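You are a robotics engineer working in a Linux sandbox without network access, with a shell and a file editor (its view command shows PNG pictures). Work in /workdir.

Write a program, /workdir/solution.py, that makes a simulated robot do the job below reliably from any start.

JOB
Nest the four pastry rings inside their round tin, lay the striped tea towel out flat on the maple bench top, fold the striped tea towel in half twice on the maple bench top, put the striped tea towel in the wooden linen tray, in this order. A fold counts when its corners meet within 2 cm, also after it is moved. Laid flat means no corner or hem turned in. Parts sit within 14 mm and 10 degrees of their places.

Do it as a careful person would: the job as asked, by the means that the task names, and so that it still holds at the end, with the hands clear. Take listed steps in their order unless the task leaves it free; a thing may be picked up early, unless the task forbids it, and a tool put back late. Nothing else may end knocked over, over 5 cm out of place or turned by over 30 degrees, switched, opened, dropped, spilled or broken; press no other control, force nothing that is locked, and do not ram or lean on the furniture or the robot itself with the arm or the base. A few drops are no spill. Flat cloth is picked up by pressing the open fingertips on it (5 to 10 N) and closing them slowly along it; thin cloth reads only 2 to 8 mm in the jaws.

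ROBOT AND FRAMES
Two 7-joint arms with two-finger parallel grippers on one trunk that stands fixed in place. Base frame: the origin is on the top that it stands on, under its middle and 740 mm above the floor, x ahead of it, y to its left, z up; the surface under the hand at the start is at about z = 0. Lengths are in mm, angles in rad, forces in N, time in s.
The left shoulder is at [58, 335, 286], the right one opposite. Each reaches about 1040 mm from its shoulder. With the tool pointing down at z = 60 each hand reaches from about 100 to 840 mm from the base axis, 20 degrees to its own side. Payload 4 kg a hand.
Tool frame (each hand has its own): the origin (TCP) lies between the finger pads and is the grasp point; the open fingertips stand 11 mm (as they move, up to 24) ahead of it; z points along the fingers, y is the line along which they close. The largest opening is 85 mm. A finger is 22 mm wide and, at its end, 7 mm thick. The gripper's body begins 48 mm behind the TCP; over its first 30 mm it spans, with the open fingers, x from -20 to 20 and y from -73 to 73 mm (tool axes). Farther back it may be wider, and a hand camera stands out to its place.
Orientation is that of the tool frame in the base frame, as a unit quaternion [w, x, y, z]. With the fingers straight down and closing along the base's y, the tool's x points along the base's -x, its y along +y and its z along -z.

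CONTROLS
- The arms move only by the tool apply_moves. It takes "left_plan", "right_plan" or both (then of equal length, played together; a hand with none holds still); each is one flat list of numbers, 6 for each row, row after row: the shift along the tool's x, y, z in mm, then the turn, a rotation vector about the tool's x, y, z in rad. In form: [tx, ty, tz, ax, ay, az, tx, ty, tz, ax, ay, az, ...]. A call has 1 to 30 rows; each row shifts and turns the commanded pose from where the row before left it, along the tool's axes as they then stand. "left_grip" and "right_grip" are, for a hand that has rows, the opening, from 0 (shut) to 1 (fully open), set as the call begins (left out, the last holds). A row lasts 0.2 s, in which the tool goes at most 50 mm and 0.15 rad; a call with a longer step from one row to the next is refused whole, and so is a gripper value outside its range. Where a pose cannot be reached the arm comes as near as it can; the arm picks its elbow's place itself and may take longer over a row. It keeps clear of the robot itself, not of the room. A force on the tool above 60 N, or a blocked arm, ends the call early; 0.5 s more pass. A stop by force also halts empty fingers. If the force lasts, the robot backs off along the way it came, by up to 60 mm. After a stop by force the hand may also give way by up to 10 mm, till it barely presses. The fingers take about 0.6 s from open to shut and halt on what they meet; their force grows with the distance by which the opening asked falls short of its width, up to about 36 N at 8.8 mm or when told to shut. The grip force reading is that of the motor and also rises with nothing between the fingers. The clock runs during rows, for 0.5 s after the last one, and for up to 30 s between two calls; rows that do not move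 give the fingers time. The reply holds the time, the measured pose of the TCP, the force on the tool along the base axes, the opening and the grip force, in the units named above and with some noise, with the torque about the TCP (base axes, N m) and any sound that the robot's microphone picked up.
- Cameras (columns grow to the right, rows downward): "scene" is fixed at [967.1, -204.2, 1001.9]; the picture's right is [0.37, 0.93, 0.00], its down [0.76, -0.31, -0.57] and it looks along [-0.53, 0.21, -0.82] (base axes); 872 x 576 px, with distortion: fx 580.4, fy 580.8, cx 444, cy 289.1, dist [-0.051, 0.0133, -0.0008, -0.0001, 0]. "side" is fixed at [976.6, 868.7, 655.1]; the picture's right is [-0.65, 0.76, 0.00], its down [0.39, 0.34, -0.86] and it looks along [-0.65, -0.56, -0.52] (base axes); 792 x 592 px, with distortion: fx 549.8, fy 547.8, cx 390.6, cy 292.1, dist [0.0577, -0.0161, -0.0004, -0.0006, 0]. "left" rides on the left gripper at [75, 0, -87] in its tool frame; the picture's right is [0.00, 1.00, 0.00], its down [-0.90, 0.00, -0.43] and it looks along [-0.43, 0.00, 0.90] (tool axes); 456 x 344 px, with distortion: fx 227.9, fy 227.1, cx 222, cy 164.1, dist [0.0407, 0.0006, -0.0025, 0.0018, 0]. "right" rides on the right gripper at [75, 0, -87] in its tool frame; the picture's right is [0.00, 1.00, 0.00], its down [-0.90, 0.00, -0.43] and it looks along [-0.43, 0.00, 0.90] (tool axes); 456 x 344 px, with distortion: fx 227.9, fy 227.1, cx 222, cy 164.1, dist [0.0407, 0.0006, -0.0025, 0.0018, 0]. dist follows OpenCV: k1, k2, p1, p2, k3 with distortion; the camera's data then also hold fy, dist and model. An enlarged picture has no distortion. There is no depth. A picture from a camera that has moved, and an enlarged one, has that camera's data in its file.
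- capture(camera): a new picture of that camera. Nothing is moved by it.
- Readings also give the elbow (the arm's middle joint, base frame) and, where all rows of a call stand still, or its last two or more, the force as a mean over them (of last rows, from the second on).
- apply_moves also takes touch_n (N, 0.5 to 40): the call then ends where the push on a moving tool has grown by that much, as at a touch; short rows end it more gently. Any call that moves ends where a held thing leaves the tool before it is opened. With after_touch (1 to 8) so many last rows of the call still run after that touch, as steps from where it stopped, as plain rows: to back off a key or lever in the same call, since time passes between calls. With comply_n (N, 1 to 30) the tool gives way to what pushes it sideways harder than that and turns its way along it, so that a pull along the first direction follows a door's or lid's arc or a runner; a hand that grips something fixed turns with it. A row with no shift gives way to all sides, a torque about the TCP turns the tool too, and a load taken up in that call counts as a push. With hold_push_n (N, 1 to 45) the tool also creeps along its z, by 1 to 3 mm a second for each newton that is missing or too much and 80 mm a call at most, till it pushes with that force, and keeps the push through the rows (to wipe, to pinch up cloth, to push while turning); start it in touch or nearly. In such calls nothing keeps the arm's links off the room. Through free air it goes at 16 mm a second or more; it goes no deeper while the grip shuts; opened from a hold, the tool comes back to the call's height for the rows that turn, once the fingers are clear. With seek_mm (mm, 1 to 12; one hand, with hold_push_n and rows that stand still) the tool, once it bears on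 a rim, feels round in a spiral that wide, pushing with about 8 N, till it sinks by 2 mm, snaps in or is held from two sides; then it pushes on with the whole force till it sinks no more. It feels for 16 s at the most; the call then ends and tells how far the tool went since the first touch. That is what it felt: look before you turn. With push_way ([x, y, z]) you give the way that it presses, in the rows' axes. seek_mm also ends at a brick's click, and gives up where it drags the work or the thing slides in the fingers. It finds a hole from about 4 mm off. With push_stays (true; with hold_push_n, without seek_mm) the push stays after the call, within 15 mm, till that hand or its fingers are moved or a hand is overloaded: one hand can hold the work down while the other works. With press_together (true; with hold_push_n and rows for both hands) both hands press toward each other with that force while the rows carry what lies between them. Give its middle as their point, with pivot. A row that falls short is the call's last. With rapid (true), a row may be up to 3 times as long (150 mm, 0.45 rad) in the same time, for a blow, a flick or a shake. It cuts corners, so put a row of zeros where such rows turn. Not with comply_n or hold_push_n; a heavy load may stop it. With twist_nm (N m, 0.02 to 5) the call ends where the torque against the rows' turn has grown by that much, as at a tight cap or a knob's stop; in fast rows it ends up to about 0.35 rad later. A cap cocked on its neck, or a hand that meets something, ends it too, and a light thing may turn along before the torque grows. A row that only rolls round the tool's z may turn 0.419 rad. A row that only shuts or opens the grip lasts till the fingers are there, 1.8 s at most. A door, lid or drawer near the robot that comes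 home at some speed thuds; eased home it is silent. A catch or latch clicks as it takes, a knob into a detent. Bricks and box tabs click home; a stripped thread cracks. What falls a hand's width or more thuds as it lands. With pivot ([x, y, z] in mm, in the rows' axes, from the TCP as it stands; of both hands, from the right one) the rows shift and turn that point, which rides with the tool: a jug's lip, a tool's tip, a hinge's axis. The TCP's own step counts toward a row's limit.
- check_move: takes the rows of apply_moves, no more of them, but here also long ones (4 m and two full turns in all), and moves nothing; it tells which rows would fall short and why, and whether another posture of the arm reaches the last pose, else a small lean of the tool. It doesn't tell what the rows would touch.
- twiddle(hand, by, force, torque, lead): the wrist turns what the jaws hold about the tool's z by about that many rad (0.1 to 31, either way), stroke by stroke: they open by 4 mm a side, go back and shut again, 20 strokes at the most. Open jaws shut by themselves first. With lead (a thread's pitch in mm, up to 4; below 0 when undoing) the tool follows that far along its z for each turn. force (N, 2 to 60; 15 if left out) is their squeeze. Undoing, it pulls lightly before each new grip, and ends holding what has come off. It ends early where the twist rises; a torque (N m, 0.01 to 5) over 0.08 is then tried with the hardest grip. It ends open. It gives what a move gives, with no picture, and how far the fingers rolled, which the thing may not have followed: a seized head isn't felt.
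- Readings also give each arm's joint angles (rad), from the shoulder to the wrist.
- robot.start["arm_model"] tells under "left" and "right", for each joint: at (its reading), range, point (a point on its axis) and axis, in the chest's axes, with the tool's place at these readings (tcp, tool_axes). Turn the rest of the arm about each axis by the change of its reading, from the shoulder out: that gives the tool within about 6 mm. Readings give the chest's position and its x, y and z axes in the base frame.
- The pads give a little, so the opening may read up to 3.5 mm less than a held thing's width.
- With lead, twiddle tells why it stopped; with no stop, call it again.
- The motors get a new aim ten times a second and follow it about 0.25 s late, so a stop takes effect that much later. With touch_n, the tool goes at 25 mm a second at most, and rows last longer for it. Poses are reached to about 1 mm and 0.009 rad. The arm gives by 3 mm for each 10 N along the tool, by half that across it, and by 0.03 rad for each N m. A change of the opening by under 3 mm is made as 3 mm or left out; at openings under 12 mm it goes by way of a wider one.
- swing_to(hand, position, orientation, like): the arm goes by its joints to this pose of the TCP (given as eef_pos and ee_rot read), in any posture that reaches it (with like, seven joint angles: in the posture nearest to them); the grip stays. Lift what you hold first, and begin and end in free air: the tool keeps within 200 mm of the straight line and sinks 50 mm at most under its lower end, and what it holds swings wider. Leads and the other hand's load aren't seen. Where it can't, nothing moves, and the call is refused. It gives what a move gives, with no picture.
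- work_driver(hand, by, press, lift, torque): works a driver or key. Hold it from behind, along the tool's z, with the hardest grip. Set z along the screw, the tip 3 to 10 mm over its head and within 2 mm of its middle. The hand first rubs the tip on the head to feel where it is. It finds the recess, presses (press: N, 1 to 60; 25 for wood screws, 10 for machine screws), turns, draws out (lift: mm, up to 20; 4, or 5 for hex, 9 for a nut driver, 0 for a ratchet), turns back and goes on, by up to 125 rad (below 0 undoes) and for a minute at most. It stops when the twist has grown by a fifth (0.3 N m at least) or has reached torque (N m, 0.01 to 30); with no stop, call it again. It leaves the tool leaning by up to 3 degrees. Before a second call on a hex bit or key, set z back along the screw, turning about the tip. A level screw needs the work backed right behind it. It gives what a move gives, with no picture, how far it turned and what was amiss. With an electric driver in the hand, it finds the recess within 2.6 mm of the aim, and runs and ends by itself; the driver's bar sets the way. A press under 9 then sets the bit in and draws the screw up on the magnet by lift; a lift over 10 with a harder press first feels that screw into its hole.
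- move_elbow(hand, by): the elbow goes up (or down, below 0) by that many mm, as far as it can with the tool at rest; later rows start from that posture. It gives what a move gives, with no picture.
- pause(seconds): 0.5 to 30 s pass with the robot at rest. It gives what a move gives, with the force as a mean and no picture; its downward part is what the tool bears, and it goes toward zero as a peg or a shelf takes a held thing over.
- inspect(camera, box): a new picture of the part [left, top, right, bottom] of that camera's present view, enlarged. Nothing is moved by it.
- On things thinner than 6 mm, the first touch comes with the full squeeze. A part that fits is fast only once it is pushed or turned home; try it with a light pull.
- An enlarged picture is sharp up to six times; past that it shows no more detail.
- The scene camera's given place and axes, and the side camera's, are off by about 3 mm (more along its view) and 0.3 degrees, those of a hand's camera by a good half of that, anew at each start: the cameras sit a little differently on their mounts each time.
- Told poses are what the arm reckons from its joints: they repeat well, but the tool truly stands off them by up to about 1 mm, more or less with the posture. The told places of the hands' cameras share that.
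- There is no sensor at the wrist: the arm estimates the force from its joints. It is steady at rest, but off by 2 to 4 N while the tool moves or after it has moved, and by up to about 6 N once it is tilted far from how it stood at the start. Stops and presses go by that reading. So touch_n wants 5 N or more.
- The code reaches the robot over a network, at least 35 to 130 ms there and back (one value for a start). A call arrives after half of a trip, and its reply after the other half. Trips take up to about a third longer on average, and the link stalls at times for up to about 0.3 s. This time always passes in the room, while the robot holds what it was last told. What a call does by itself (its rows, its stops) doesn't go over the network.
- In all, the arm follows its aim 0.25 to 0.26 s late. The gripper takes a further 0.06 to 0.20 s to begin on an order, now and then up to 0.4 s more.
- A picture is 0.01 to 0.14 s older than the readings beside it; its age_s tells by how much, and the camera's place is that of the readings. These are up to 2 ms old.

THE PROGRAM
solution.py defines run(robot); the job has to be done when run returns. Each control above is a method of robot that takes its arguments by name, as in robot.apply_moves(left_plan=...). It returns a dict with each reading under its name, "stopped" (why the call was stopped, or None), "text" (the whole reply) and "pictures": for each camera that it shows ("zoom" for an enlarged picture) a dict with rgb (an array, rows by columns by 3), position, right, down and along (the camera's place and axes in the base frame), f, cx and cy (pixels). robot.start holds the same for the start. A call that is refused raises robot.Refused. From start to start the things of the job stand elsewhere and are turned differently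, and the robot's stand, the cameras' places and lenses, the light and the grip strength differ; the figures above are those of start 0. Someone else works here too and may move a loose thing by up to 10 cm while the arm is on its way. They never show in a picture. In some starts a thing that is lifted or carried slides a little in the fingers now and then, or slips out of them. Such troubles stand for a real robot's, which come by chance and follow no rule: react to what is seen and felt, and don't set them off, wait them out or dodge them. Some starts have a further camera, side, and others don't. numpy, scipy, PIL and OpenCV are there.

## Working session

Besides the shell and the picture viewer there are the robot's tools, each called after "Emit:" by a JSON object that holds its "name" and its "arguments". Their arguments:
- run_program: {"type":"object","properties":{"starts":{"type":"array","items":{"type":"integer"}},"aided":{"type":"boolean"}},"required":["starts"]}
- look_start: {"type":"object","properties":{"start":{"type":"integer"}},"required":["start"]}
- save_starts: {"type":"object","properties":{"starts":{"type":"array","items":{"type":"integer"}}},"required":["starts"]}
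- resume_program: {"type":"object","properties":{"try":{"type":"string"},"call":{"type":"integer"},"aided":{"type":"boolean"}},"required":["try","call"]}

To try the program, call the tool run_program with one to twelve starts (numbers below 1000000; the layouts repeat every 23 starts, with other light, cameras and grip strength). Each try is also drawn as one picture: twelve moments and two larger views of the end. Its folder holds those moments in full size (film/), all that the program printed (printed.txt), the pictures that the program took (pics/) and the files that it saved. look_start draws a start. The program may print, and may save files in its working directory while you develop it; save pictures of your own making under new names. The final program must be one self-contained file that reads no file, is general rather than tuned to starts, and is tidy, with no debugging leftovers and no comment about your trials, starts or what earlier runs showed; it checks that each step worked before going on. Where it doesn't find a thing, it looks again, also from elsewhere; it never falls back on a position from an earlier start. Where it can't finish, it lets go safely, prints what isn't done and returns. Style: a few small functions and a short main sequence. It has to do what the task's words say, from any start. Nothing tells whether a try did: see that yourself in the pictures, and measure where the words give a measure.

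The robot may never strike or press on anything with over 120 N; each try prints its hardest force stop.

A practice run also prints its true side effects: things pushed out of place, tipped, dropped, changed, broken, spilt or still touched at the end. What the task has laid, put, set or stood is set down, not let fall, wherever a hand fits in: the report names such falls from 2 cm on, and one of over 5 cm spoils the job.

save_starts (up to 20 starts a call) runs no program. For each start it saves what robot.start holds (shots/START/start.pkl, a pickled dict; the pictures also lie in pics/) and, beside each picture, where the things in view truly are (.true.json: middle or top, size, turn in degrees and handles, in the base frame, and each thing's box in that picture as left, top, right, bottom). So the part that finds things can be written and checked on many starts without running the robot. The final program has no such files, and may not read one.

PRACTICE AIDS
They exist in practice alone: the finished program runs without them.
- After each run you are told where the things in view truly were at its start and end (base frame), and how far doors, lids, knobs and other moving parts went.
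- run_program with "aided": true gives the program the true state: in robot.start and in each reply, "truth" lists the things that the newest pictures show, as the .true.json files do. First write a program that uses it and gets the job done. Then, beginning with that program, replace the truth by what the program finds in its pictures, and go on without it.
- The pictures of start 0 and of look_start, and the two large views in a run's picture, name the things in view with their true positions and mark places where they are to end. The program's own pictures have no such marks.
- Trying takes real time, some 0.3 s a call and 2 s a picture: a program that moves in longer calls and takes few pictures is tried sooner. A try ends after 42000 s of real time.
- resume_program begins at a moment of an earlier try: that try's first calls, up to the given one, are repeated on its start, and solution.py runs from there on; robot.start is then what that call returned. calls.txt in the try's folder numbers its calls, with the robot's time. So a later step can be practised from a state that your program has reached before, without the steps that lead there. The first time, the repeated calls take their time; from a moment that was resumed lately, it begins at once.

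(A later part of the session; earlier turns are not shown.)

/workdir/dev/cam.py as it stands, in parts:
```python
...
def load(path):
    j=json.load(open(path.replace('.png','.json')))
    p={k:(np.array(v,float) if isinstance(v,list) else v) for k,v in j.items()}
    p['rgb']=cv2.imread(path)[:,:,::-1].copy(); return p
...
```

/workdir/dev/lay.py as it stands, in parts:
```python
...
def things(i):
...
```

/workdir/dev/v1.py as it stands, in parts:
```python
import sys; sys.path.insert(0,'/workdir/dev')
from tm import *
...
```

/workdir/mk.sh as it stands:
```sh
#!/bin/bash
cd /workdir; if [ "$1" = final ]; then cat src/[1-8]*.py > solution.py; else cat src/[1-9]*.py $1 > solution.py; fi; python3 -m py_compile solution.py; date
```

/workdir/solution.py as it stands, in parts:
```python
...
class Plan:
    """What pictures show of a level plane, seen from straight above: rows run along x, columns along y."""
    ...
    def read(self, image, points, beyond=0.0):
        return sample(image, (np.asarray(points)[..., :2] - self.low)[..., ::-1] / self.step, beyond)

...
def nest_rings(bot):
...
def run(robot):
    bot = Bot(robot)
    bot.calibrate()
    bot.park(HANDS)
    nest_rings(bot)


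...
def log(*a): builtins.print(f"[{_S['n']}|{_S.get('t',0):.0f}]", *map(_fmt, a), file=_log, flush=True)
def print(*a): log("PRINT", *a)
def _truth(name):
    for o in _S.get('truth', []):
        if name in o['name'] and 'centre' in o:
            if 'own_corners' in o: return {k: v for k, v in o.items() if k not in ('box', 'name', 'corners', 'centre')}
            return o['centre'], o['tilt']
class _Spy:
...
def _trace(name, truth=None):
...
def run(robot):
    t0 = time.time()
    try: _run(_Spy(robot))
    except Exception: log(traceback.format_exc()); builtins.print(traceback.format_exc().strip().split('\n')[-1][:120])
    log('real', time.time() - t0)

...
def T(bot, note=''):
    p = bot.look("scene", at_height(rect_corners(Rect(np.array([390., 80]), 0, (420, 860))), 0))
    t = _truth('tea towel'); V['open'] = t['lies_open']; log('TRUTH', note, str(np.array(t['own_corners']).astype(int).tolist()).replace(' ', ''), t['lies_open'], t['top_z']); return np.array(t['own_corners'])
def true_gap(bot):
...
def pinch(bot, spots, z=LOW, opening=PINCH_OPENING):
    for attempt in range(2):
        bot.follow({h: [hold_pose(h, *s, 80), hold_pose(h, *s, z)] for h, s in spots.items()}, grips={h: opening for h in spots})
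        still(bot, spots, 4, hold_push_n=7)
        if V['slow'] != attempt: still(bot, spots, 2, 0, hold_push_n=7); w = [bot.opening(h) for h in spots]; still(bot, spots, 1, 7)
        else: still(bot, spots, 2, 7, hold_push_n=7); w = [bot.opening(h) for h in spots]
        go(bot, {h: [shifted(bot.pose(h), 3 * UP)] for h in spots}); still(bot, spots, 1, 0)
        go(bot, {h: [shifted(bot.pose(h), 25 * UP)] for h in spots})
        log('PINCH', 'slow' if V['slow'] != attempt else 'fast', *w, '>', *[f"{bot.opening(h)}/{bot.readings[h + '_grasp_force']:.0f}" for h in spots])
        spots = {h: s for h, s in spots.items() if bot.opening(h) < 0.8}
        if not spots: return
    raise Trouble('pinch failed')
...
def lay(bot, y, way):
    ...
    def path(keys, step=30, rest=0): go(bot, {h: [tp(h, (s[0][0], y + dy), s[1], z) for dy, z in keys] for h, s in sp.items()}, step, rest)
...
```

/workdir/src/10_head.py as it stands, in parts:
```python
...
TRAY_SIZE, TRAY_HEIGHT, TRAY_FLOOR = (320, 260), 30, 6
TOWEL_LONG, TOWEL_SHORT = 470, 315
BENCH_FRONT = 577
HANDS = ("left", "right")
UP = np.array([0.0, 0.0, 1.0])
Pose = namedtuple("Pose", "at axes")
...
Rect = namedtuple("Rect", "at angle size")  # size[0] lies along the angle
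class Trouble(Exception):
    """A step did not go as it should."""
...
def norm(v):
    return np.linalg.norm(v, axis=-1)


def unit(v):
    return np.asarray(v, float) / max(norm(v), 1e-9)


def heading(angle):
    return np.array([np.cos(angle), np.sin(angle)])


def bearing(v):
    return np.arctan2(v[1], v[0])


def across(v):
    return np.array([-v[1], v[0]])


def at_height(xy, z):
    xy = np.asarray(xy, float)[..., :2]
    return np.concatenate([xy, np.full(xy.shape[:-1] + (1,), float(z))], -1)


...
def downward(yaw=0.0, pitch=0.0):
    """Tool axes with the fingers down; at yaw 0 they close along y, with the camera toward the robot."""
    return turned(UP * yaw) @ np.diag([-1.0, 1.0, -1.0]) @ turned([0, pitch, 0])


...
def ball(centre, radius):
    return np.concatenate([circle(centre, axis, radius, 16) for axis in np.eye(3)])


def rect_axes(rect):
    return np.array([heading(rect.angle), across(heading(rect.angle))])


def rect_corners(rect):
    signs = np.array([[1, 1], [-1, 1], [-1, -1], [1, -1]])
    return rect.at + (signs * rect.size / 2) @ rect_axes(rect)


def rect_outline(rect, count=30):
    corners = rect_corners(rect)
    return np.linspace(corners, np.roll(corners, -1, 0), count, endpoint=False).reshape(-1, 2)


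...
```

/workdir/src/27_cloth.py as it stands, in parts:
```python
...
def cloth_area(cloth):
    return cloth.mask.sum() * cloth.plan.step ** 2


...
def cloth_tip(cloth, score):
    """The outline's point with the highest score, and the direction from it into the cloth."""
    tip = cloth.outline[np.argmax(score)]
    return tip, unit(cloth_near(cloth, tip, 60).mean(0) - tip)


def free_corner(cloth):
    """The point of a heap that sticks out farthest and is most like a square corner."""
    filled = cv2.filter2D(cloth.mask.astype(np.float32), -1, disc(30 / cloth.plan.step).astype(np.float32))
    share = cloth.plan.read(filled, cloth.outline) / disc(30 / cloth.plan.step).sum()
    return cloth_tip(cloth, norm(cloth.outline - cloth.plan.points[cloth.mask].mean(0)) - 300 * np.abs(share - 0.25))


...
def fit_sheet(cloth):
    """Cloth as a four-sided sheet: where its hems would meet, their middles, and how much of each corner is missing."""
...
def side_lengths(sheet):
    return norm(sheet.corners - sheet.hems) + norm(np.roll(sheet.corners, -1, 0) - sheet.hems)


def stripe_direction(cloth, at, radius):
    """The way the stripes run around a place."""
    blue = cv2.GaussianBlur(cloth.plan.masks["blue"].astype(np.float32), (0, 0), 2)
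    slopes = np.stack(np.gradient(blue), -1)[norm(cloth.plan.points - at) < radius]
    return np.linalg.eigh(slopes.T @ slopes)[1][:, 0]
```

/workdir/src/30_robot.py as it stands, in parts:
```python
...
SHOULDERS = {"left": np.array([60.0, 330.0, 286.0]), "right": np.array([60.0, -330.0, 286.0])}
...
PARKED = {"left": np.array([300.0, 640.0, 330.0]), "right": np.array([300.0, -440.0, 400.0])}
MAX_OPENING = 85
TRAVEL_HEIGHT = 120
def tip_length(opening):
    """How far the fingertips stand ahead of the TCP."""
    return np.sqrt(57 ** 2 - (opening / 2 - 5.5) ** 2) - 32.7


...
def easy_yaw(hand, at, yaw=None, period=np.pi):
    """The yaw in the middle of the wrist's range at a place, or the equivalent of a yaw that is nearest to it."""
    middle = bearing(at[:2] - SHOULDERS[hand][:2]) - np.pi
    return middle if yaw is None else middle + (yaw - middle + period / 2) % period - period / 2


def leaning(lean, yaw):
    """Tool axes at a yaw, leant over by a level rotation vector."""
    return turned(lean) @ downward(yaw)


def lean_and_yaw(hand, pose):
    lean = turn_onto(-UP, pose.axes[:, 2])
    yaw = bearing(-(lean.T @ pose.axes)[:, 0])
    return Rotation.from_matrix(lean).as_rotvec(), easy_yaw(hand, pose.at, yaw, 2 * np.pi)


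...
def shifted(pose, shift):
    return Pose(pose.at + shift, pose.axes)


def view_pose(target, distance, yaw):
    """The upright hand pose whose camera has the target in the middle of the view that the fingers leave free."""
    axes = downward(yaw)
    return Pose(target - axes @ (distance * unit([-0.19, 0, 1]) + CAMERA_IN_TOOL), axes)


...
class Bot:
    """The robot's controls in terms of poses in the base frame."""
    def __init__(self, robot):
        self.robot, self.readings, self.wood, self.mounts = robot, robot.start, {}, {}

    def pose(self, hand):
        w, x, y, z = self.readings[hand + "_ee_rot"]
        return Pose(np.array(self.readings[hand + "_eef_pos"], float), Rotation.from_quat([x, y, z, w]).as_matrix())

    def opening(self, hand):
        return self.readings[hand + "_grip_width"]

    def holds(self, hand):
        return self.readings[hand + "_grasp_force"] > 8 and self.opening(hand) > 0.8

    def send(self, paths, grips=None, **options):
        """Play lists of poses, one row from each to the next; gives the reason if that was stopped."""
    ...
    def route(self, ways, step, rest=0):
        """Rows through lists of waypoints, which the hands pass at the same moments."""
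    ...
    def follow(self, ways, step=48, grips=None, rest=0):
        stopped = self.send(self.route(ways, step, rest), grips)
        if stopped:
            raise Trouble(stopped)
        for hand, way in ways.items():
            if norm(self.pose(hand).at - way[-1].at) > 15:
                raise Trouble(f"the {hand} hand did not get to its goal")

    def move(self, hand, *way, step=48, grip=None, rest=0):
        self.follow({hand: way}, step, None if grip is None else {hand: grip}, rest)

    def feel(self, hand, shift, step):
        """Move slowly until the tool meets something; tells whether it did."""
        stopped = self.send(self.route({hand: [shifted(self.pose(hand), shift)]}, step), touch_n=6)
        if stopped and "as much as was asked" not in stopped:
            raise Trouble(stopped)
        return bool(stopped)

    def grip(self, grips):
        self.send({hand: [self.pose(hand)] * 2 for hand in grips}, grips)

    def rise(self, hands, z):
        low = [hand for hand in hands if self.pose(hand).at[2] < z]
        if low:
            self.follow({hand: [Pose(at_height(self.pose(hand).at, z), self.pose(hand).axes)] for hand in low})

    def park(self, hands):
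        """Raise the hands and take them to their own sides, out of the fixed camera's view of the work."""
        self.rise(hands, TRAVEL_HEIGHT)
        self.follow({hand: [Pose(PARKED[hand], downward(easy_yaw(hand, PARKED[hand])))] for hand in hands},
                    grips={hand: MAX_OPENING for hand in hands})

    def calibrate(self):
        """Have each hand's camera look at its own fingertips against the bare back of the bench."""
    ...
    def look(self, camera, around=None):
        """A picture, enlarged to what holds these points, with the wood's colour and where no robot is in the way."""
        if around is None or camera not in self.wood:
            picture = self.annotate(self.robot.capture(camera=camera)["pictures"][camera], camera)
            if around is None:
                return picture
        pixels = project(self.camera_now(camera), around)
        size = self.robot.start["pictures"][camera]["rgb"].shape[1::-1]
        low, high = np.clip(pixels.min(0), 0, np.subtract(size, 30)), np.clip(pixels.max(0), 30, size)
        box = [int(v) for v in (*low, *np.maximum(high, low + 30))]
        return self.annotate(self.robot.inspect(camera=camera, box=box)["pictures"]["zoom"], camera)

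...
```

View /workdir/v/a.png

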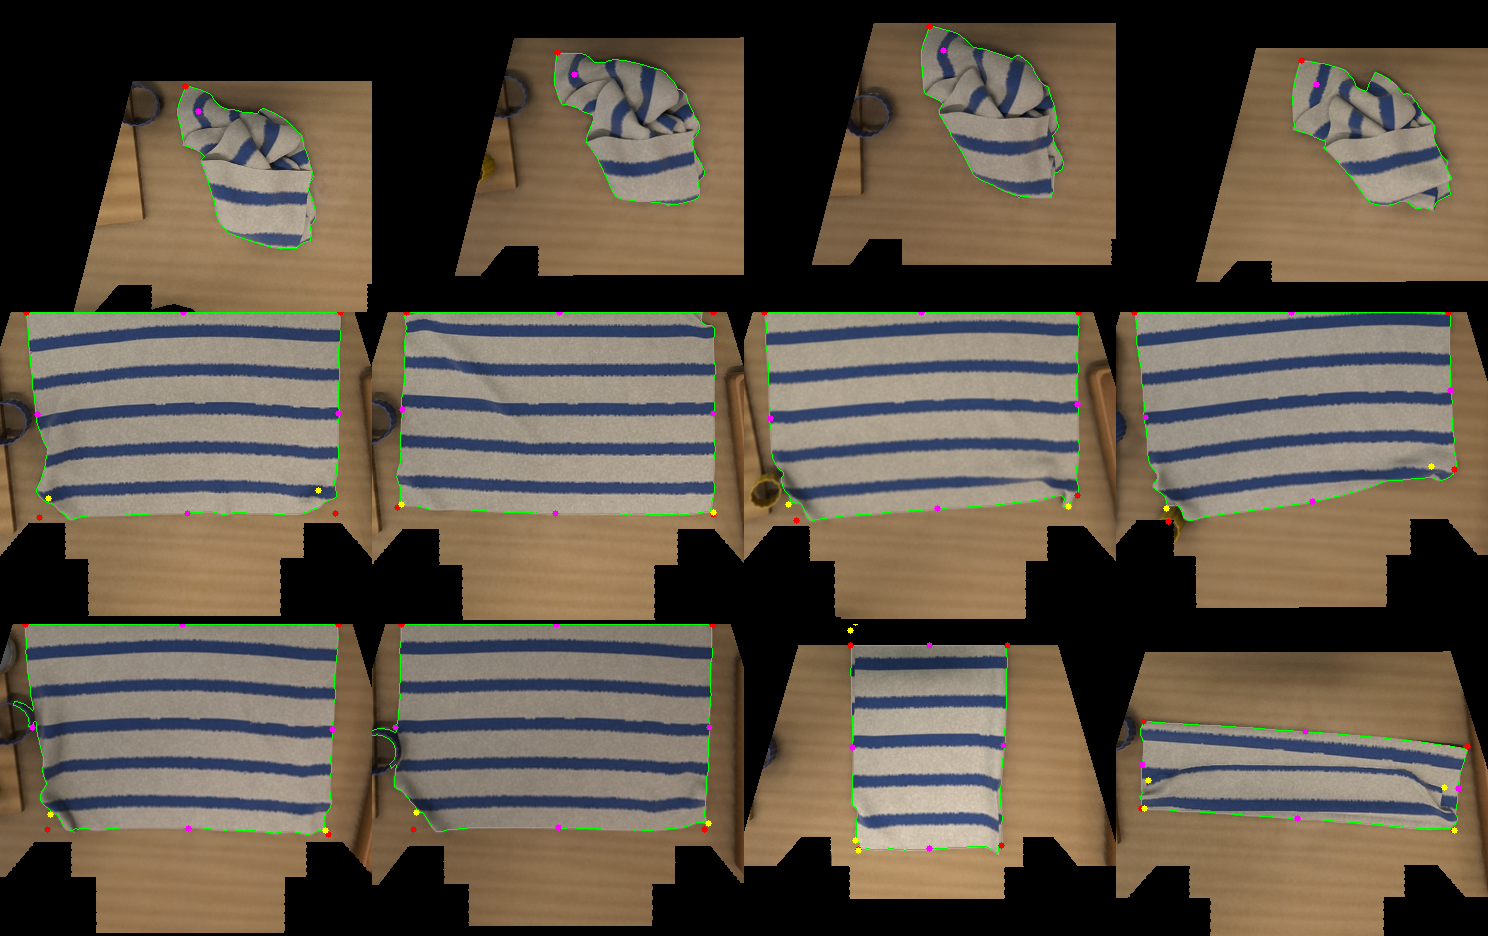

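```bash
cd /workdir && sed -i 's/^TOWEL_LONG, TOWEL_SHORT = 470, 315/TOWEL_LONG, TOWEL_SHORT = 470, 328/' src/10_head.py && python3 - <<'E'
import re
p='/workdir/src/10_head.py'; s=open(p).read()
s=s.replace('''def at_height(xy, z):''','''def rotated(v, angle):
    return np.cos(angle) * np.asarray(v) + np.sin(angle) * across(v)


def at_height(xy, z):''')
open(p,'w').write(s)
p='/workdir/src/30_robot.py'; s=open(p).read()
s=s.replace('''    def grip(self, grips):
        self.send({hand: [self.pose(hand)] * 2 for hand in grips}, grips)
''','''    def grip(self, grips, rows=1, **options):
        self.send({hand: [self.pose(hand)] * (rows + 1) for hand in grips}, grips, **options)

    def shift(self, shifts, step=48, **options):
        return self.send(self.route({hand: [shifted(self.pose(hand), shift)] for hand, shift in shifts.items()}, step),
                         **options)
''')
s=s.replace('''stopped = self.send(self.route({hand: [shifted(self.pose(hand), shift)]}, step), touch_n=6)''','''stopped = self.shift({hand: shift}, step, touch_n=6)''')
s=s.replace('''def lean_and_yaw(hand, pose):''','''def least_lean(radius, z):
    """How far the fingers must point away from the shoulder for their tips to get to this radius and height."""
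    upper, fore, hand = 421, 314, 336
    for lean in sorted(np.arange(-0.5, 1.2, 0.02), key=abs):
        wrist = np.array([radius - hand * np.sin(lean), z + hand * np.cos(lean) - SHOULDERS["left"][2]])
        span = norm(wrist)
        if 236 < span < 712:
            elbow = np.arccos((span ** 2 + fore ** 2 - upper ** 2) / (2 * span * fore))
            if bearing(wrist) - elbow + np.pi / 2 - lean < 1.98:
                return lean
    raise Trouble("a place is out of reach")


def fingertips(hand, at, z, yaw, opening=0):
    """The pose that has the fingertips at this place, as upright as the arm allows."""
    out = np.asarray(at, float)[:2] - SHOULDERS[hand][:2]
    middle = easy_yaw(hand, np.asarray(at, float))
    yaw = middle + np.clip((yaw - middle + np.pi) % (2 * np.pi) - np.pi, -2.9, 2.9)
    axes = leaning(-least_lean(norm(out), z) * at_height(across(unit(out)), 0), yaw)
    return Pose(at_height(at, z) - tip_length(opening) * axes[:, 2], axes)


def tips_of(pose, opening=0):
    return pose.at + tip_length(opening) * pose.axes[:, 2]


def lean_and_yaw(hand, pose):''')
open(p,'w').write(s)
E
cat > src/45_tray.py <<'E'


# ---------------------------------------------------------------- the tray

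TRAY_WALL = 8
ROOM = (TOWEL_LONG / 2 + 38, TOWEL_LONG / 2 + 22)  # wanted from the flat towel's middle to the tray and to the board


def look_down(bot, hand, at, distance, size, others=()):
    """A picture of a stretch of the bench from above, with the other hands named taken out of the way."""
    tips = tips_of(view_pose(at_height(at, 0), distance, -np.pi))
    bot.rise([hand, *others], TRAVEL_HEIGHT)
    ways = {other: [Pose(PARKED[other], downward(easy_yaw(other, PARKED[other])))] for other in others}
    bot.follow({**ways, hand: [fingertips(hand, tips, tips[2], -np.pi)]}, grips={hand: MAX_OPENING}, rest=1)
    return bot.look(hand, at_height(rect_outline(Rect(np.asarray(at, float)[:2], 0, size)), 10))


def measure_wooden(bot, hand, finder, places):
    """The tray or the board, by a hand's camera."""
    for place in places:
        found = finder([look_down(bot, hand, place, 520, (460, 560))])
        if found:
            return found
    raise Trouble("the tray or the board is nowhere to be seen")


def measure_tray(bot):
    tray = measure_wooden(bot, "right", find_tray, [(380, -290), (380, -150), (420, -420)])
    return tray._replace(angle=(tray.angle + np.pi / 2) % np.pi - np.pi / 2)


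def slide_tray(bot, tray, shift):
    """Take the tray by the middle of its left wall and slide it over the bench."""
    wall = tray.at + rect_axes(tray)[1] * (TRAY_SIZE[1] - TRAY_WALL) / 2
    yaw = tray.angle - np.pi
    bot.move("right", *(fingertips("right", wall, z, yaw, 30) for z in (90, TRAY_HEIGHT + 6)), grip=30)
    if bot.feel("right", -20 * UP, 5):
        raise Trouble("the fingers met the tray's rim")
    bot.grip({"right": 0})
    held = TRAY_WALL - 4 < bot.opening("right") < TRAY_WALL + 3
    if held:
        bot.shift({"right": at_height(shift, 0)}, 12)
    bot.grip({"right": 24})
    bot.rise(["right"], TRAVEL_HEIGHT)
    if not held:
        raise Trouble("the fingers did not get hold of the tray")


def side_toward_towel(rect, sign):
    outline = rect_outline(rect)
    return sign * np.max(sign * outline[outline[:, 0] > BENCH_FRONT - TOWEL_SHORT - 30, 1])


class Bench:
    """The free stretch of the bench between the tray and the board, and how far the tray was slid to widen it."""

    def __init__(self, bot):
        self.bot, self.slid, self.middle = bot, np.zeros(2), 0.0

    def move_tray(self, tray, shift):
        slide_tray(self.bot, tray, shift)
        moved = measure_tray(self.bot)
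        self.slid = self.slid + (shift if norm(moved.at - tray.at - shift) > 25 else moved.at - tray.at)
        return moved

    def make_room(self):
        board = measure_wooden(self.bot, "left", find_board, [(420, 440), (420, 300), (420, 560)])
        tray, high = measure_tray(self.bot), side_toward_towel(board, -1) - ROOM[1]
        lack = side_toward_towel(tray, 1) + ROOM[0] - high
        if lack > 8:
            tray = self.move_tray(tray, np.array([max(135 - rect_corners(tray)[:, 0].min(), 0), -lack]))
        self.middle = (side_toward_towel(tray, 1) + ROOM[0] + high) / 2

    def restore(self):
        for _ in range(3):
            if norm(self.slid) < 10:
                return
            with suppress(Trouble):
                self.move_tray(measure_tray(self.bot), -self.slid)
        raise Trouble("the tray is not back in its place")
E
cat > src/50_towel.py <<'E'


# ---------------------------------------------------------------- handling cloth

SIDE = {"left": 1, "right": -1}
PINCH_OPENING, CORNER_INSET = 56, 42
CLOTH_READS = (0.8, 7)  # the openings between which the fingers hold cloth


def press(bot, spots, opening, force):
    """Set the open fingertips on the cloth and press; spots give each hand's place and yaw."""
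    bot.follow({hand: [fingertips(hand, at, z, yaw, opening) for z in (80, 12)] for hand, (at, yaw) in spots.items()},
               grips=dict.fromkeys(spots, opening))
    bot.grip(dict.fromkeys(spots, opening), 6, hold_push_n=force)


def squeeze(bot, hands):
    """Take the pressure off the fingertips and shut them on what lies between; gives the hands that hold nothing."""
    bot.shift(dict.fromkeys(hands, 5 * UP))
    bot.grip(dict.fromkeys(hands, 0))
    for _ in range(2):
        loose = [hand for hand in hands if bot.opening(hand) > CLOTH_READS[1] or not bot.holds(hand)]
        if loose:
            bot.grip({hand: bot.opening(hand) + 5 for hand in loose})
            bot.grip(dict.fromkeys(loose, 0))
    bot.shift(dict.fromkeys(hands, 20 * UP))
    return [hand for hand in hands if not bot.holds(hand)]


def pinch(bot, spots, opening=PINCH_OPENING, force=8):
    """Push up a ridge between the fingers and take it; gives the hands that hold nothing."""
    press(bot, spots, opening, force)
    for step in np.linspace(opening, 9, 6)[1:]:
        bot.grip(dict.fromkeys(spots, step), hold_push_n=force)
    return squeeze(bot, list(spots))


def pinch_corners(bot, corners, inset=CORNER_INSET):
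    """Take corners, each given with its direction into the cloth; the fingers close along that."""
    for wider, force in ((0, 8), (6, 10)):
        empty = pinch(bot, {hand: (tip + (inset + wider) * inward, bearing(inward) - SIDE[hand] * np.pi / 2)
                            for hand, (tip, inward) in corners.items()}, PINCH_OPENING + wider, force)
        corners = {hand: corners[hand] for hand in empty}
        if not corners:
            return
    raise Trouble("the fingers did not get hold of a corner of the towel")


def carry(bot, hold, way, step=48, rest=0):
    """Move hands as one through places, heights and turns; the hold gives each hand's offset and yaw."""
    bot.follow({hand: [fingertips(hand, at + rotated(offset, turn), z, yaw + turn) for at, z, turn in way]
                for hand, (offset, yaw) in hold.items()}, step, rest=rest)
    if not all(map(bot.holds, hold)):
        raise Trouble("the towel slipped out of the fingers")


def release(bot, hands, opening=40):
    bot.grip(dict.fromkeys(hands, opening))
    bot.shift(dict.fromkeys(hands, 70 * UP), 25)


def abreast(span, splay=0.0):
    """The hold of hands side by side, turned so that the cloth leads off forward (splay above 0) or backward."""
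    return {hand: (np.array([0, SIDE[hand] * span / 2]), -np.pi + SIDE[hand] * splay) for hand in HANDS}


def stretch(bot, at, z, splay, least, most):
    """Draw the hands apart until the cloth between them is taut; gives their span."""
    def span():
        return norm(tips_of(bot.pose("left")) - tips_of(bot.pose("right")))

    carry(bot, abreast(min(span() - 10, least), splay), [(at, z, 0)])
    stopped = bot.shift({hand: [0, SIDE[hand] * (most - span()) / 2, 0] for hand in HANDS}, 3.5, touch_n=6)
    if stopped and "as much as was asked" not in stopped:
        raise Trouble(stopped)
    return span() - 6


def see_towel(bot, hand, at, distance=480, size=(400, 640), z=2, others=None):
    """The towel from above; the view widens and moves on if it isn't there."""
    others = [other for other in HANDS if other != hand] if others is None else others
    for aside in (0, 150, -150):
        cloth = find_cloth(look_down(bot, hand, np.add(at, (0, aside)), distance, size, others), z)
        if cloth:
            return cloth
        distance, size = 520, (500, 800)
    raise Trouble("the towel is nowhere to be seen")


# ---------------------------------------------------------------- spreading the towel

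FLAT_X = BENCH_FRONT - 10 - TOWEL_SHORT / 2  # the middle of the flat towel


def take_diagonal(bot, cloth, y):
    """Let the towel hang from a corner, trail it over the bench and take its tail, which is the opposite corner."""
    pinch_corners(bot, {"left": free_corner(cloth)})
    hold, end = {"left": (np.zeros(2), -np.pi)}, np.array([390, y + 210])
    carry(bot, hold, [((420, y + 50), 330, 0), ((410, y - 130), 560, 0)], rest=3)
    carry(bot, hold, [((400, y + 30), 400, 0), (end, 216, 0)], rest=1)
    cloth = see_towel(bot, "right", (410, y - 110), 300, (260, 300), others=())
    tip, inward = cloth_tip(cloth, norm(cloth.outline - end))
    pinch_corners(bot, {"right": (tip, unit(inward + unit(end - tip)))}, CORNER_INSET - 4)


def take_long_hem(bot, y):
    """Lay the towel down as two flaps behind its diagonal, and move the right hand on to the upper flap's corner."""
    span = stretch(bot, (330, y - 10), 320, 0, 380, 490) - 14
    carry(bot, abreast(span), [((240, y - 10), 320, 0)], rest=4)
    carry(bot, abreast(span), [((x, y - 10), z, 0) for x, z in ((280, 240), (430, 120), (530, 50))], 35)
    carry(bot, {"right": abreast(span)["right"]}, [((530, y + 10), 25, 0)])
    release(bot, ["right"])
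    cloth = see_towel(bot, "right", (370, y - 70), 400, (340, 400), others=())
    tip, inward = cloth_tip(cloth, cloth.outline @ unit([-1, -0.35]))
    if abs(stripe_direction(cloth, tip + 150 * inward, 60) @ rotated(inward, np.pi / 4)) < 0.8:
        raise Trouble("the towel's flaps lie the wrong way round")
    pinch_corners(bot, {"right": (tip, inward)})


def lay_inward(bot, y):
    """Draw the towel in over the bench's edge and set the held corners down with their tips pointing away from it."""
    hold = abreast(stretch(bot, (420, y), 330, np.pi / 4, 350, 430), np.pi / 4)
    end = np.array([FLAT_X - TOWEL_SHORT / 2 + 28, y])
    carry(bot, hold, [((620, y), 320, 0)], rest=2)
    carry(bot, hold, [((610, y), 180, 0), ((450, y), 60, 0), (end, 48, 0)], 35)
    axes = {hand: leaning(V['tilt'] * at_height(across(unit([1, -SIDE[hand]])), 0), yaw) for hand, (_, yaw) in hold.items()}
    bot.follow({hand: [Pose(at_height(end + hold[hand][0] * k + [dx, 0], z) - tip_length(0) * axes[hand][:, 2], axes[hand])
                       for z, k, dx in ((48, 1, 0), (12, 1 - V['back'] / 200, V['back']))] for hand in HANDS}, 15)
    release(bot, HANDS, 30)


def lay_outward(bot, y):
    """Draw the towel outward until the held corners hang free beyond the bench's edge."""
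    hold = abreast(stretch(bot, (420, y), 330, -np.pi / 4, 350, 430), -np.pi / 4)
    carry(bot, hold, [((235, y), 350, 0)], rest=3)
    carry(bot, hold, [((x, y), z, 0) for x, z in ((260, 285), (420, 140), (540, 50), (BENCH_FRONT + 25, 8))], 35)
    release(bot, HANDS)


def corner_of(sheet, k):
    corner = sheet.corners[k]
    return corner, unit(unit(sheet.hems[k] - corner) + unit(sheet.hems[k - 1] - corner))


def draw_into_place(bot, sheet, y):
    """Press on the sheet near its near corners and slide it to its place, smoothing it sideways."""
    near, along = sheet.corners[1:3].mean(0), unit(sheet.corners[1] - sheet.corners[2])
    offsets = {hand: np.array([32, SIDE[hand] * 165]) for hand in HANDS}
    turn = bearing(along) - np.pi / 2
    press(bot, {hand: (near + rotated(offset, turn), turn - np.pi) for hand, offset in offsets.items()}, 40, 4)
    goal = np.array([FLAT_X - TOWEL_SHORT / 2, y])
    bot.shift({hand: at_height(goal + offset + [0, SIDE[hand] * 8] - tips_of(bot.pose(hand), 40)[:2], 0)
               for hand, offset in offsets.items()}, 8, hold_push_n=4)


def lies_flat(sheet):
    lack = np.array([TOWEL_SHORT, TOWEL_LONG] * 2) - side_lengths(sheet)
    return sheet.missing.max() < 8 and np.abs(lack).max() < 14


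def spread_towel(bot, y):
    """Gives the towel once it lies flat in its place."""
    placed = False
    for _ in range(10):
        cloth = see_towel(bot, "left", (FLAT_X, y))
        sheet = fit_sheet(cloth)
        if cloth_area(cloth) < 0.7 * TOWEL_LONG * TOWEL_SHORT:
            take_diagonal(bot, cloth, y)
            take_long_hem(bot, y)
            lay_inward(bot, y)
            placed = False
        elif sheet.corners[:, 0].max() > BENCH_FRONT - 3 and not placed:
            draw_into_place(bot, sheet, y)
            placed = True
        elif lies_flat(sheet):
            return sheet
        else:
            pinch_corners(bot, {"left": corner_of(sheet, 0), "right": corner_of(sheet, 3)})
            lay_outward(bot, y)
            placed = False
    raise Trouble("the towel would not lie flat")


# ---------------------------------------------------------------- folding the towel

def hold_along(a, b):
    """The middle between the left hand at a and the right one at b, and their hold on a ridge that joins them."""
    yaw = bearing(a - b) - np.pi
    return (a + b) / 2, {"left": ((a - b) / 2, yaw), "right": ((b - a) / 2, yaw)}


def spots_of(middle, hold):
    return {hand: (middle + offset, yaw) for hand, (offset, yaw) in hold.items()}


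def lay_doubled(bot, hold, length, ridge, way, turn, floor=0):
    """Lower cloth that hangs doubled from a ridge, drawing it along until the ridge is at its place."""
    start = ridge - way * (length + 35)
    carry(bot, hold, [(start, floor + length + 20, turn)], 35, rest=4)
    carry(bot, hold, [(start + 10 * way, floor + length, turn), (ridge - 25 * way, floor + 22, turn),
                      (ridge, floor + 8, turn)], 25)
    release(bot, hold, 30)


def fold(bot, a, b, insets, length, middle, way):
    """Pinch up the line from a to b, lift it until both halves hang and lay them down one on the other."""
    at, hold = hold_along(a + insets[0] * unit(b - a), b + insets[1] * unit(a - b))
    if pinch(bot, spots_of(at, hold)):
        raise Trouble("the fingers did not get hold of the towel's middle")
    turn = bearing(across(way) * np.sign(across(way) @ (a - b))) - bearing(a - b)
    carry(bot, hold, [(at, length * 0.7, 0)], 30)
    lay_doubled(bot, hold, length, middle + way * (length / 2 - 10), way, turn)


def fold_towel(bot, sheet, y):
    """Fold the flat towel across its length, then across its width; gives it as it lies then."""
    middle = np.array([FLAT_X, np.clip(80, y - 100, y + 100)])
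    fold(bot, sheet.hems[3], sheet.hems[1], (16, 16), TOWEL_LONG / 2, middle, np.array([0.0, 1.0]))
    sheet = fit_sheet(see_towel(bot, "left", middle, 480, (400, 340), 5))
    fold(bot, sheet.hems[0], sheet.hems[2], (20, 18), TOWEL_SHORT / 2, middle, np.array([-1.0, 0.0]))
    return fit_sheet(see_towel(bot, "left", middle, 330, (270, 340), 7))


# ---------------------------------------------------------------- the towel into the tray

def take_crease(bot, spots, inward):
    """Close on the folded edge, with the inner finger resting on the towel."""
    opening, outside = V['crease'][:2]
    press(bot, {hand: (at + (opening / 2 - outside) * inward, yaw) for hand, (at, yaw) in spots.items()}, opening, V['crease'][2])
    steps = np.linspace(opening, 13, 5)
    for a, b in zip(steps, steps[1:]):
        bot.shift(dict.fromkeys(spots, at_height(inward * (a - b) / 2 * V['crease'][3], 0)), grips=dict.fromkeys(spots, b), hold_push_n=V['crease'][2])
    if squeeze(bot, list(spots)):
        raise Trouble("the fingers did not get hold of the folded towel")


def crease_hold(sheet):
    a, b = sheet.corners[1], sheet.corners[2]
    inward = across(unit(b - a))
    at, hold = hold_along(a + 22 * unit(b - a), b + 22 * unit(a - b))
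    if V['one']:
        hold = {"right": (np.zeros(2), hold["right"][1])}
    return at, hold, inward


def put_in_tray(bot, sheet, tray):
    at, hold, inward = crease_hold(sheet)
    take_crease(bot, spots_of(at, hold), inward)
    length, way = TOWEL_SHORT / 2, rect_axes(tray)[1]
    turn = tray.angle - bearing(sheet.corners[1] - sheet.corners[2])
    ridge, high = tray.at + way * (length / 2 - 12), length + TRAY_HEIGHT + 25
    start = ridge - way * (length + 35)
    carry(bot, hold, [(at + 40 * inward, length * 0.7, 0)] + [(at + (start - at) * t / 1.2 + (1 - t) * 60 * inward, high, turn * t) for t in (0, 0.25, 0.5, 0.75, 1)], 35)
    lay_doubled(bot, hold, length, ridge, way, turn, TRAY_FLOOR)
E
cat > dev/q1.py <<'E'

V = {}
def tt():
    t = _truth('tea towel'); return np.array(t['own_corners']), t
_find_cloth = find_cloth
def find_cloth(picture, z):
    cl = _find_cloth(picture, z)
    try:
        c, t = tt(); s = fit_sheet(cl)
        gap = max(norm(a - b) for a in c for b in c)
        log('SEEN', f"open {t['lies_open']} top {t['top_z']:.0f} area {cloth_area(cl) / TOWEL_LONG / TOWEL_SHORT:.2f} miss {s.missing.round().astype(int).tolist()} len {side_lengths(s).round().astype(int).tolist()} pairs {norm(c[0] - c[1]):.0f},{norm(c[2] - c[3]):.0f} all {gap:.0f}".replace(', ', ','),
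            'T', str(c.astype(int).tolist()).replace(' ', ''), 'S', str(s.corners.round().astype(int).tolist()).replace(' ', ''))
    except Exception as e: log('SEEN ?', repr(e))
    return cl
_squeeze = squeeze
def squeeze(bot, hands):
    w = [bot.opening(h) for h in hands]; r = _squeeze(bot, hands)
    log('PINCH', *[f"{h[0]}{a:.0f}>{bot.opening(h)}/{bot.readings[h + '_grasp_force']:.0f}" for h, a in zip(hands, w)]); return r
_lay_doubled = lay_doubled
def lay_doubled(bot, hold, length, ridge, way, turn, floor=0):
    carry(bot, hold, [(ridge - way * (length + 35), floor + length + 20, turn)], 35, rest=4)
    bot.look("scene", ball(at_height(ridge - way * (length + 35), length / 2), 220)); c, t = tt(); log('HANG', str(c.astype(int).tolist()).replace(' ', ''))
    _lay_doubled(bot, hold, length, ridge, way, turn, floor)
for _n in ('take_diagonal', 'take_long_hem', 'lay_inward', 'lay_outward', 'draw_into_place', 'fold', 'put_in_tray', 'slide_tray', 'stretch', 'take_crease'): _trace(_n)
_trace('measure_wooden', lambda a: 'linen tray' if a[1] == 'right' else 'drying')
CREASES = [(44, 10, 5, 0), (44, 10, 5, 1), (56, 10, 5, 1), (44, 10, 2, 0.5)]
def put_down(bot, y):
    hands = [h for h in HANDS if bot.holds(h)]
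    if hands:
        mid = np.mean([bot.pose(h).at[:2] for h in hands], 0)
        bot.follow({h: [fingertips(h, (420, y) + (bot.pose(h).at[:2] - mid) * 0.9, z, lean_and_yaw(h, bot.pose(h))[1]) for z in (max(tips_of(bot.pose(h))[2], 60), 40)] for h in hands}, 30)
        release(bot, hands)
def _run(robot):
    bot = Bot(robot); bot.calibrate(); bot.park(HANDS)
    k = int(abs(sum(robot.start['pictures']['scene']['position'])) * 10)
    V.update(tilt=(0.5, 0.25)[k % 2], back=(0, 14)[k % 2], one=k // 2 % 2); log('gap', V)
    if not V.get('mock'): nest_rings(bot)
    log('STAGE rings')
    bench = Bench(bot); bench.make_room(); y = bench.middle; log('STAGE room', y)
    for _ in range(3):
        try: sheet = spread_towel(bot, y); break
        except Trouble as e: print(e); put_down(bot, y)
    else: return
    log('STAGE flat')
    sheet = fold_towel(bot, sheet, y); log('STAGE folded')
    middle = np.array([FLAT_X, np.clip(80, y - 100, y + 100)])
    for i in range(3):
        V['crease'] = CREASES[(k // 4 + i) % 4]; log('STAGE crease', V['crease'])
        if i == 2: break
        at, hold, inward = crease_hold(sheet)
        try:
            take_crease(bot, spots_of(at, hold), inward)
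            carry(bot, hold, [(at + 40 * inward, 115, 0)], 30)
            lay_doubled(bot, hold, TOWEL_SHORT / 2, middle - [72, 0], np.array([-1., 0]), np.pi / 2 - bearing(sheet.corners[1] - sheet.corners[2]))
        except Trouble as e: print(e); release(bot, hold)
        sheet = fit_sheet(see_towel(bot, "left", middle, 330, (270, 340), 7))
    tray = measure_tray(bot)
    put_in_tray(bot, sheet, tray)
    see_towel(bot, "right", tray.at, 400, (340, 340), 12); log('STAGE tray', tray)
    bench.restore(); bot.park(HANDS)
E
cat > dev/mock.py <<'E'
"""kinematic dry run of solution.py: mock.py layout"""
import sys,os,pickle,json,numpy as np; sys.path.insert(0,'/workdir/dev'); sys.path.insert(0,'/workdir')
os.makedirs('/tmp/mock',exist_ok=True); os.chdir('/tmp/mock')
import solution as S, lay
from scipy.spatial.transform import Rotation as R
lo=int(sys.argv[1]); O=lay.things(lo)
class Refused(Exception): pass
class Mock:
    Refused=Refused
    def __init__(s):
        s.start=pickle.load(open(f'/workdir/shots/{lo}/start.pkl','rb')); s.r={k:v for k,v in s.start.items() if k!='pictures'}; s.t=0; s.worst={}
    def apply_moves(s,**kw):
        P={h:S.Bot.pose(type('B',(),{'readings':s.r}),h) for h in S.HANDS}; n=0; st=None
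        rows={h:np.reshape(kw[h+'_plan'],(-1,6)) for h in S.HANDS if h+'_plan' in kw}
        assert len({len(r) for r in rows.values()})==1
        for i in range(len(next(iter(rows.values())))):
            for h,r in rows.items():
                assert np.linalg.norm(r[i,:3])<=50 and np.linalg.norm(r[i,3:])<=0.15,(h,r[i])
                p=P[h]; P[h]=p=S.Pose(p.at+p.axes@r[i,:3],p.axes@R.from_rotvec(r[i,3:]).as_matrix())
                w=p.at-312*p.axes[:,2]; d=np.linalg.norm(w-S.SHOULDERS[h]); yaw=S.lean_and_yaw(h,p)[1]-S.easy_yaw(h,p.at)
                if not 228<d<722 or abs(yaw)>2.95: S.log('MOCK reach',h,p,d,yaw)
            seg={h:np.linspace(P[h].at-60*P[h].axes[:,2],P[h].at-312*P[h].axes[:,2],8) for h in P}
            d=np.linalg.norm(seg['left'][:,None]-seg['right'],axis=-1).min()
            if d<150: S.log('MOCK close',d,P['left'],P['right'])
            s.t+=0.2
        s.t+=0.6
        for h in rows:
            q=R.from_matrix(P[h].axes).as_quat(); s.r[h+'_eef_pos']=P[h].at; s.r[h+'_ee_rot']=q[[3,0,1,2]]
            if h+'_grip' in kw:
                g=kw[h+'_grip']; assert 0<=g<=1; hold=6.0 if s.r[h+'_grip_width']==30 and P[h].at[2]>33 and not kw.get('hold_push_n') else 3.0
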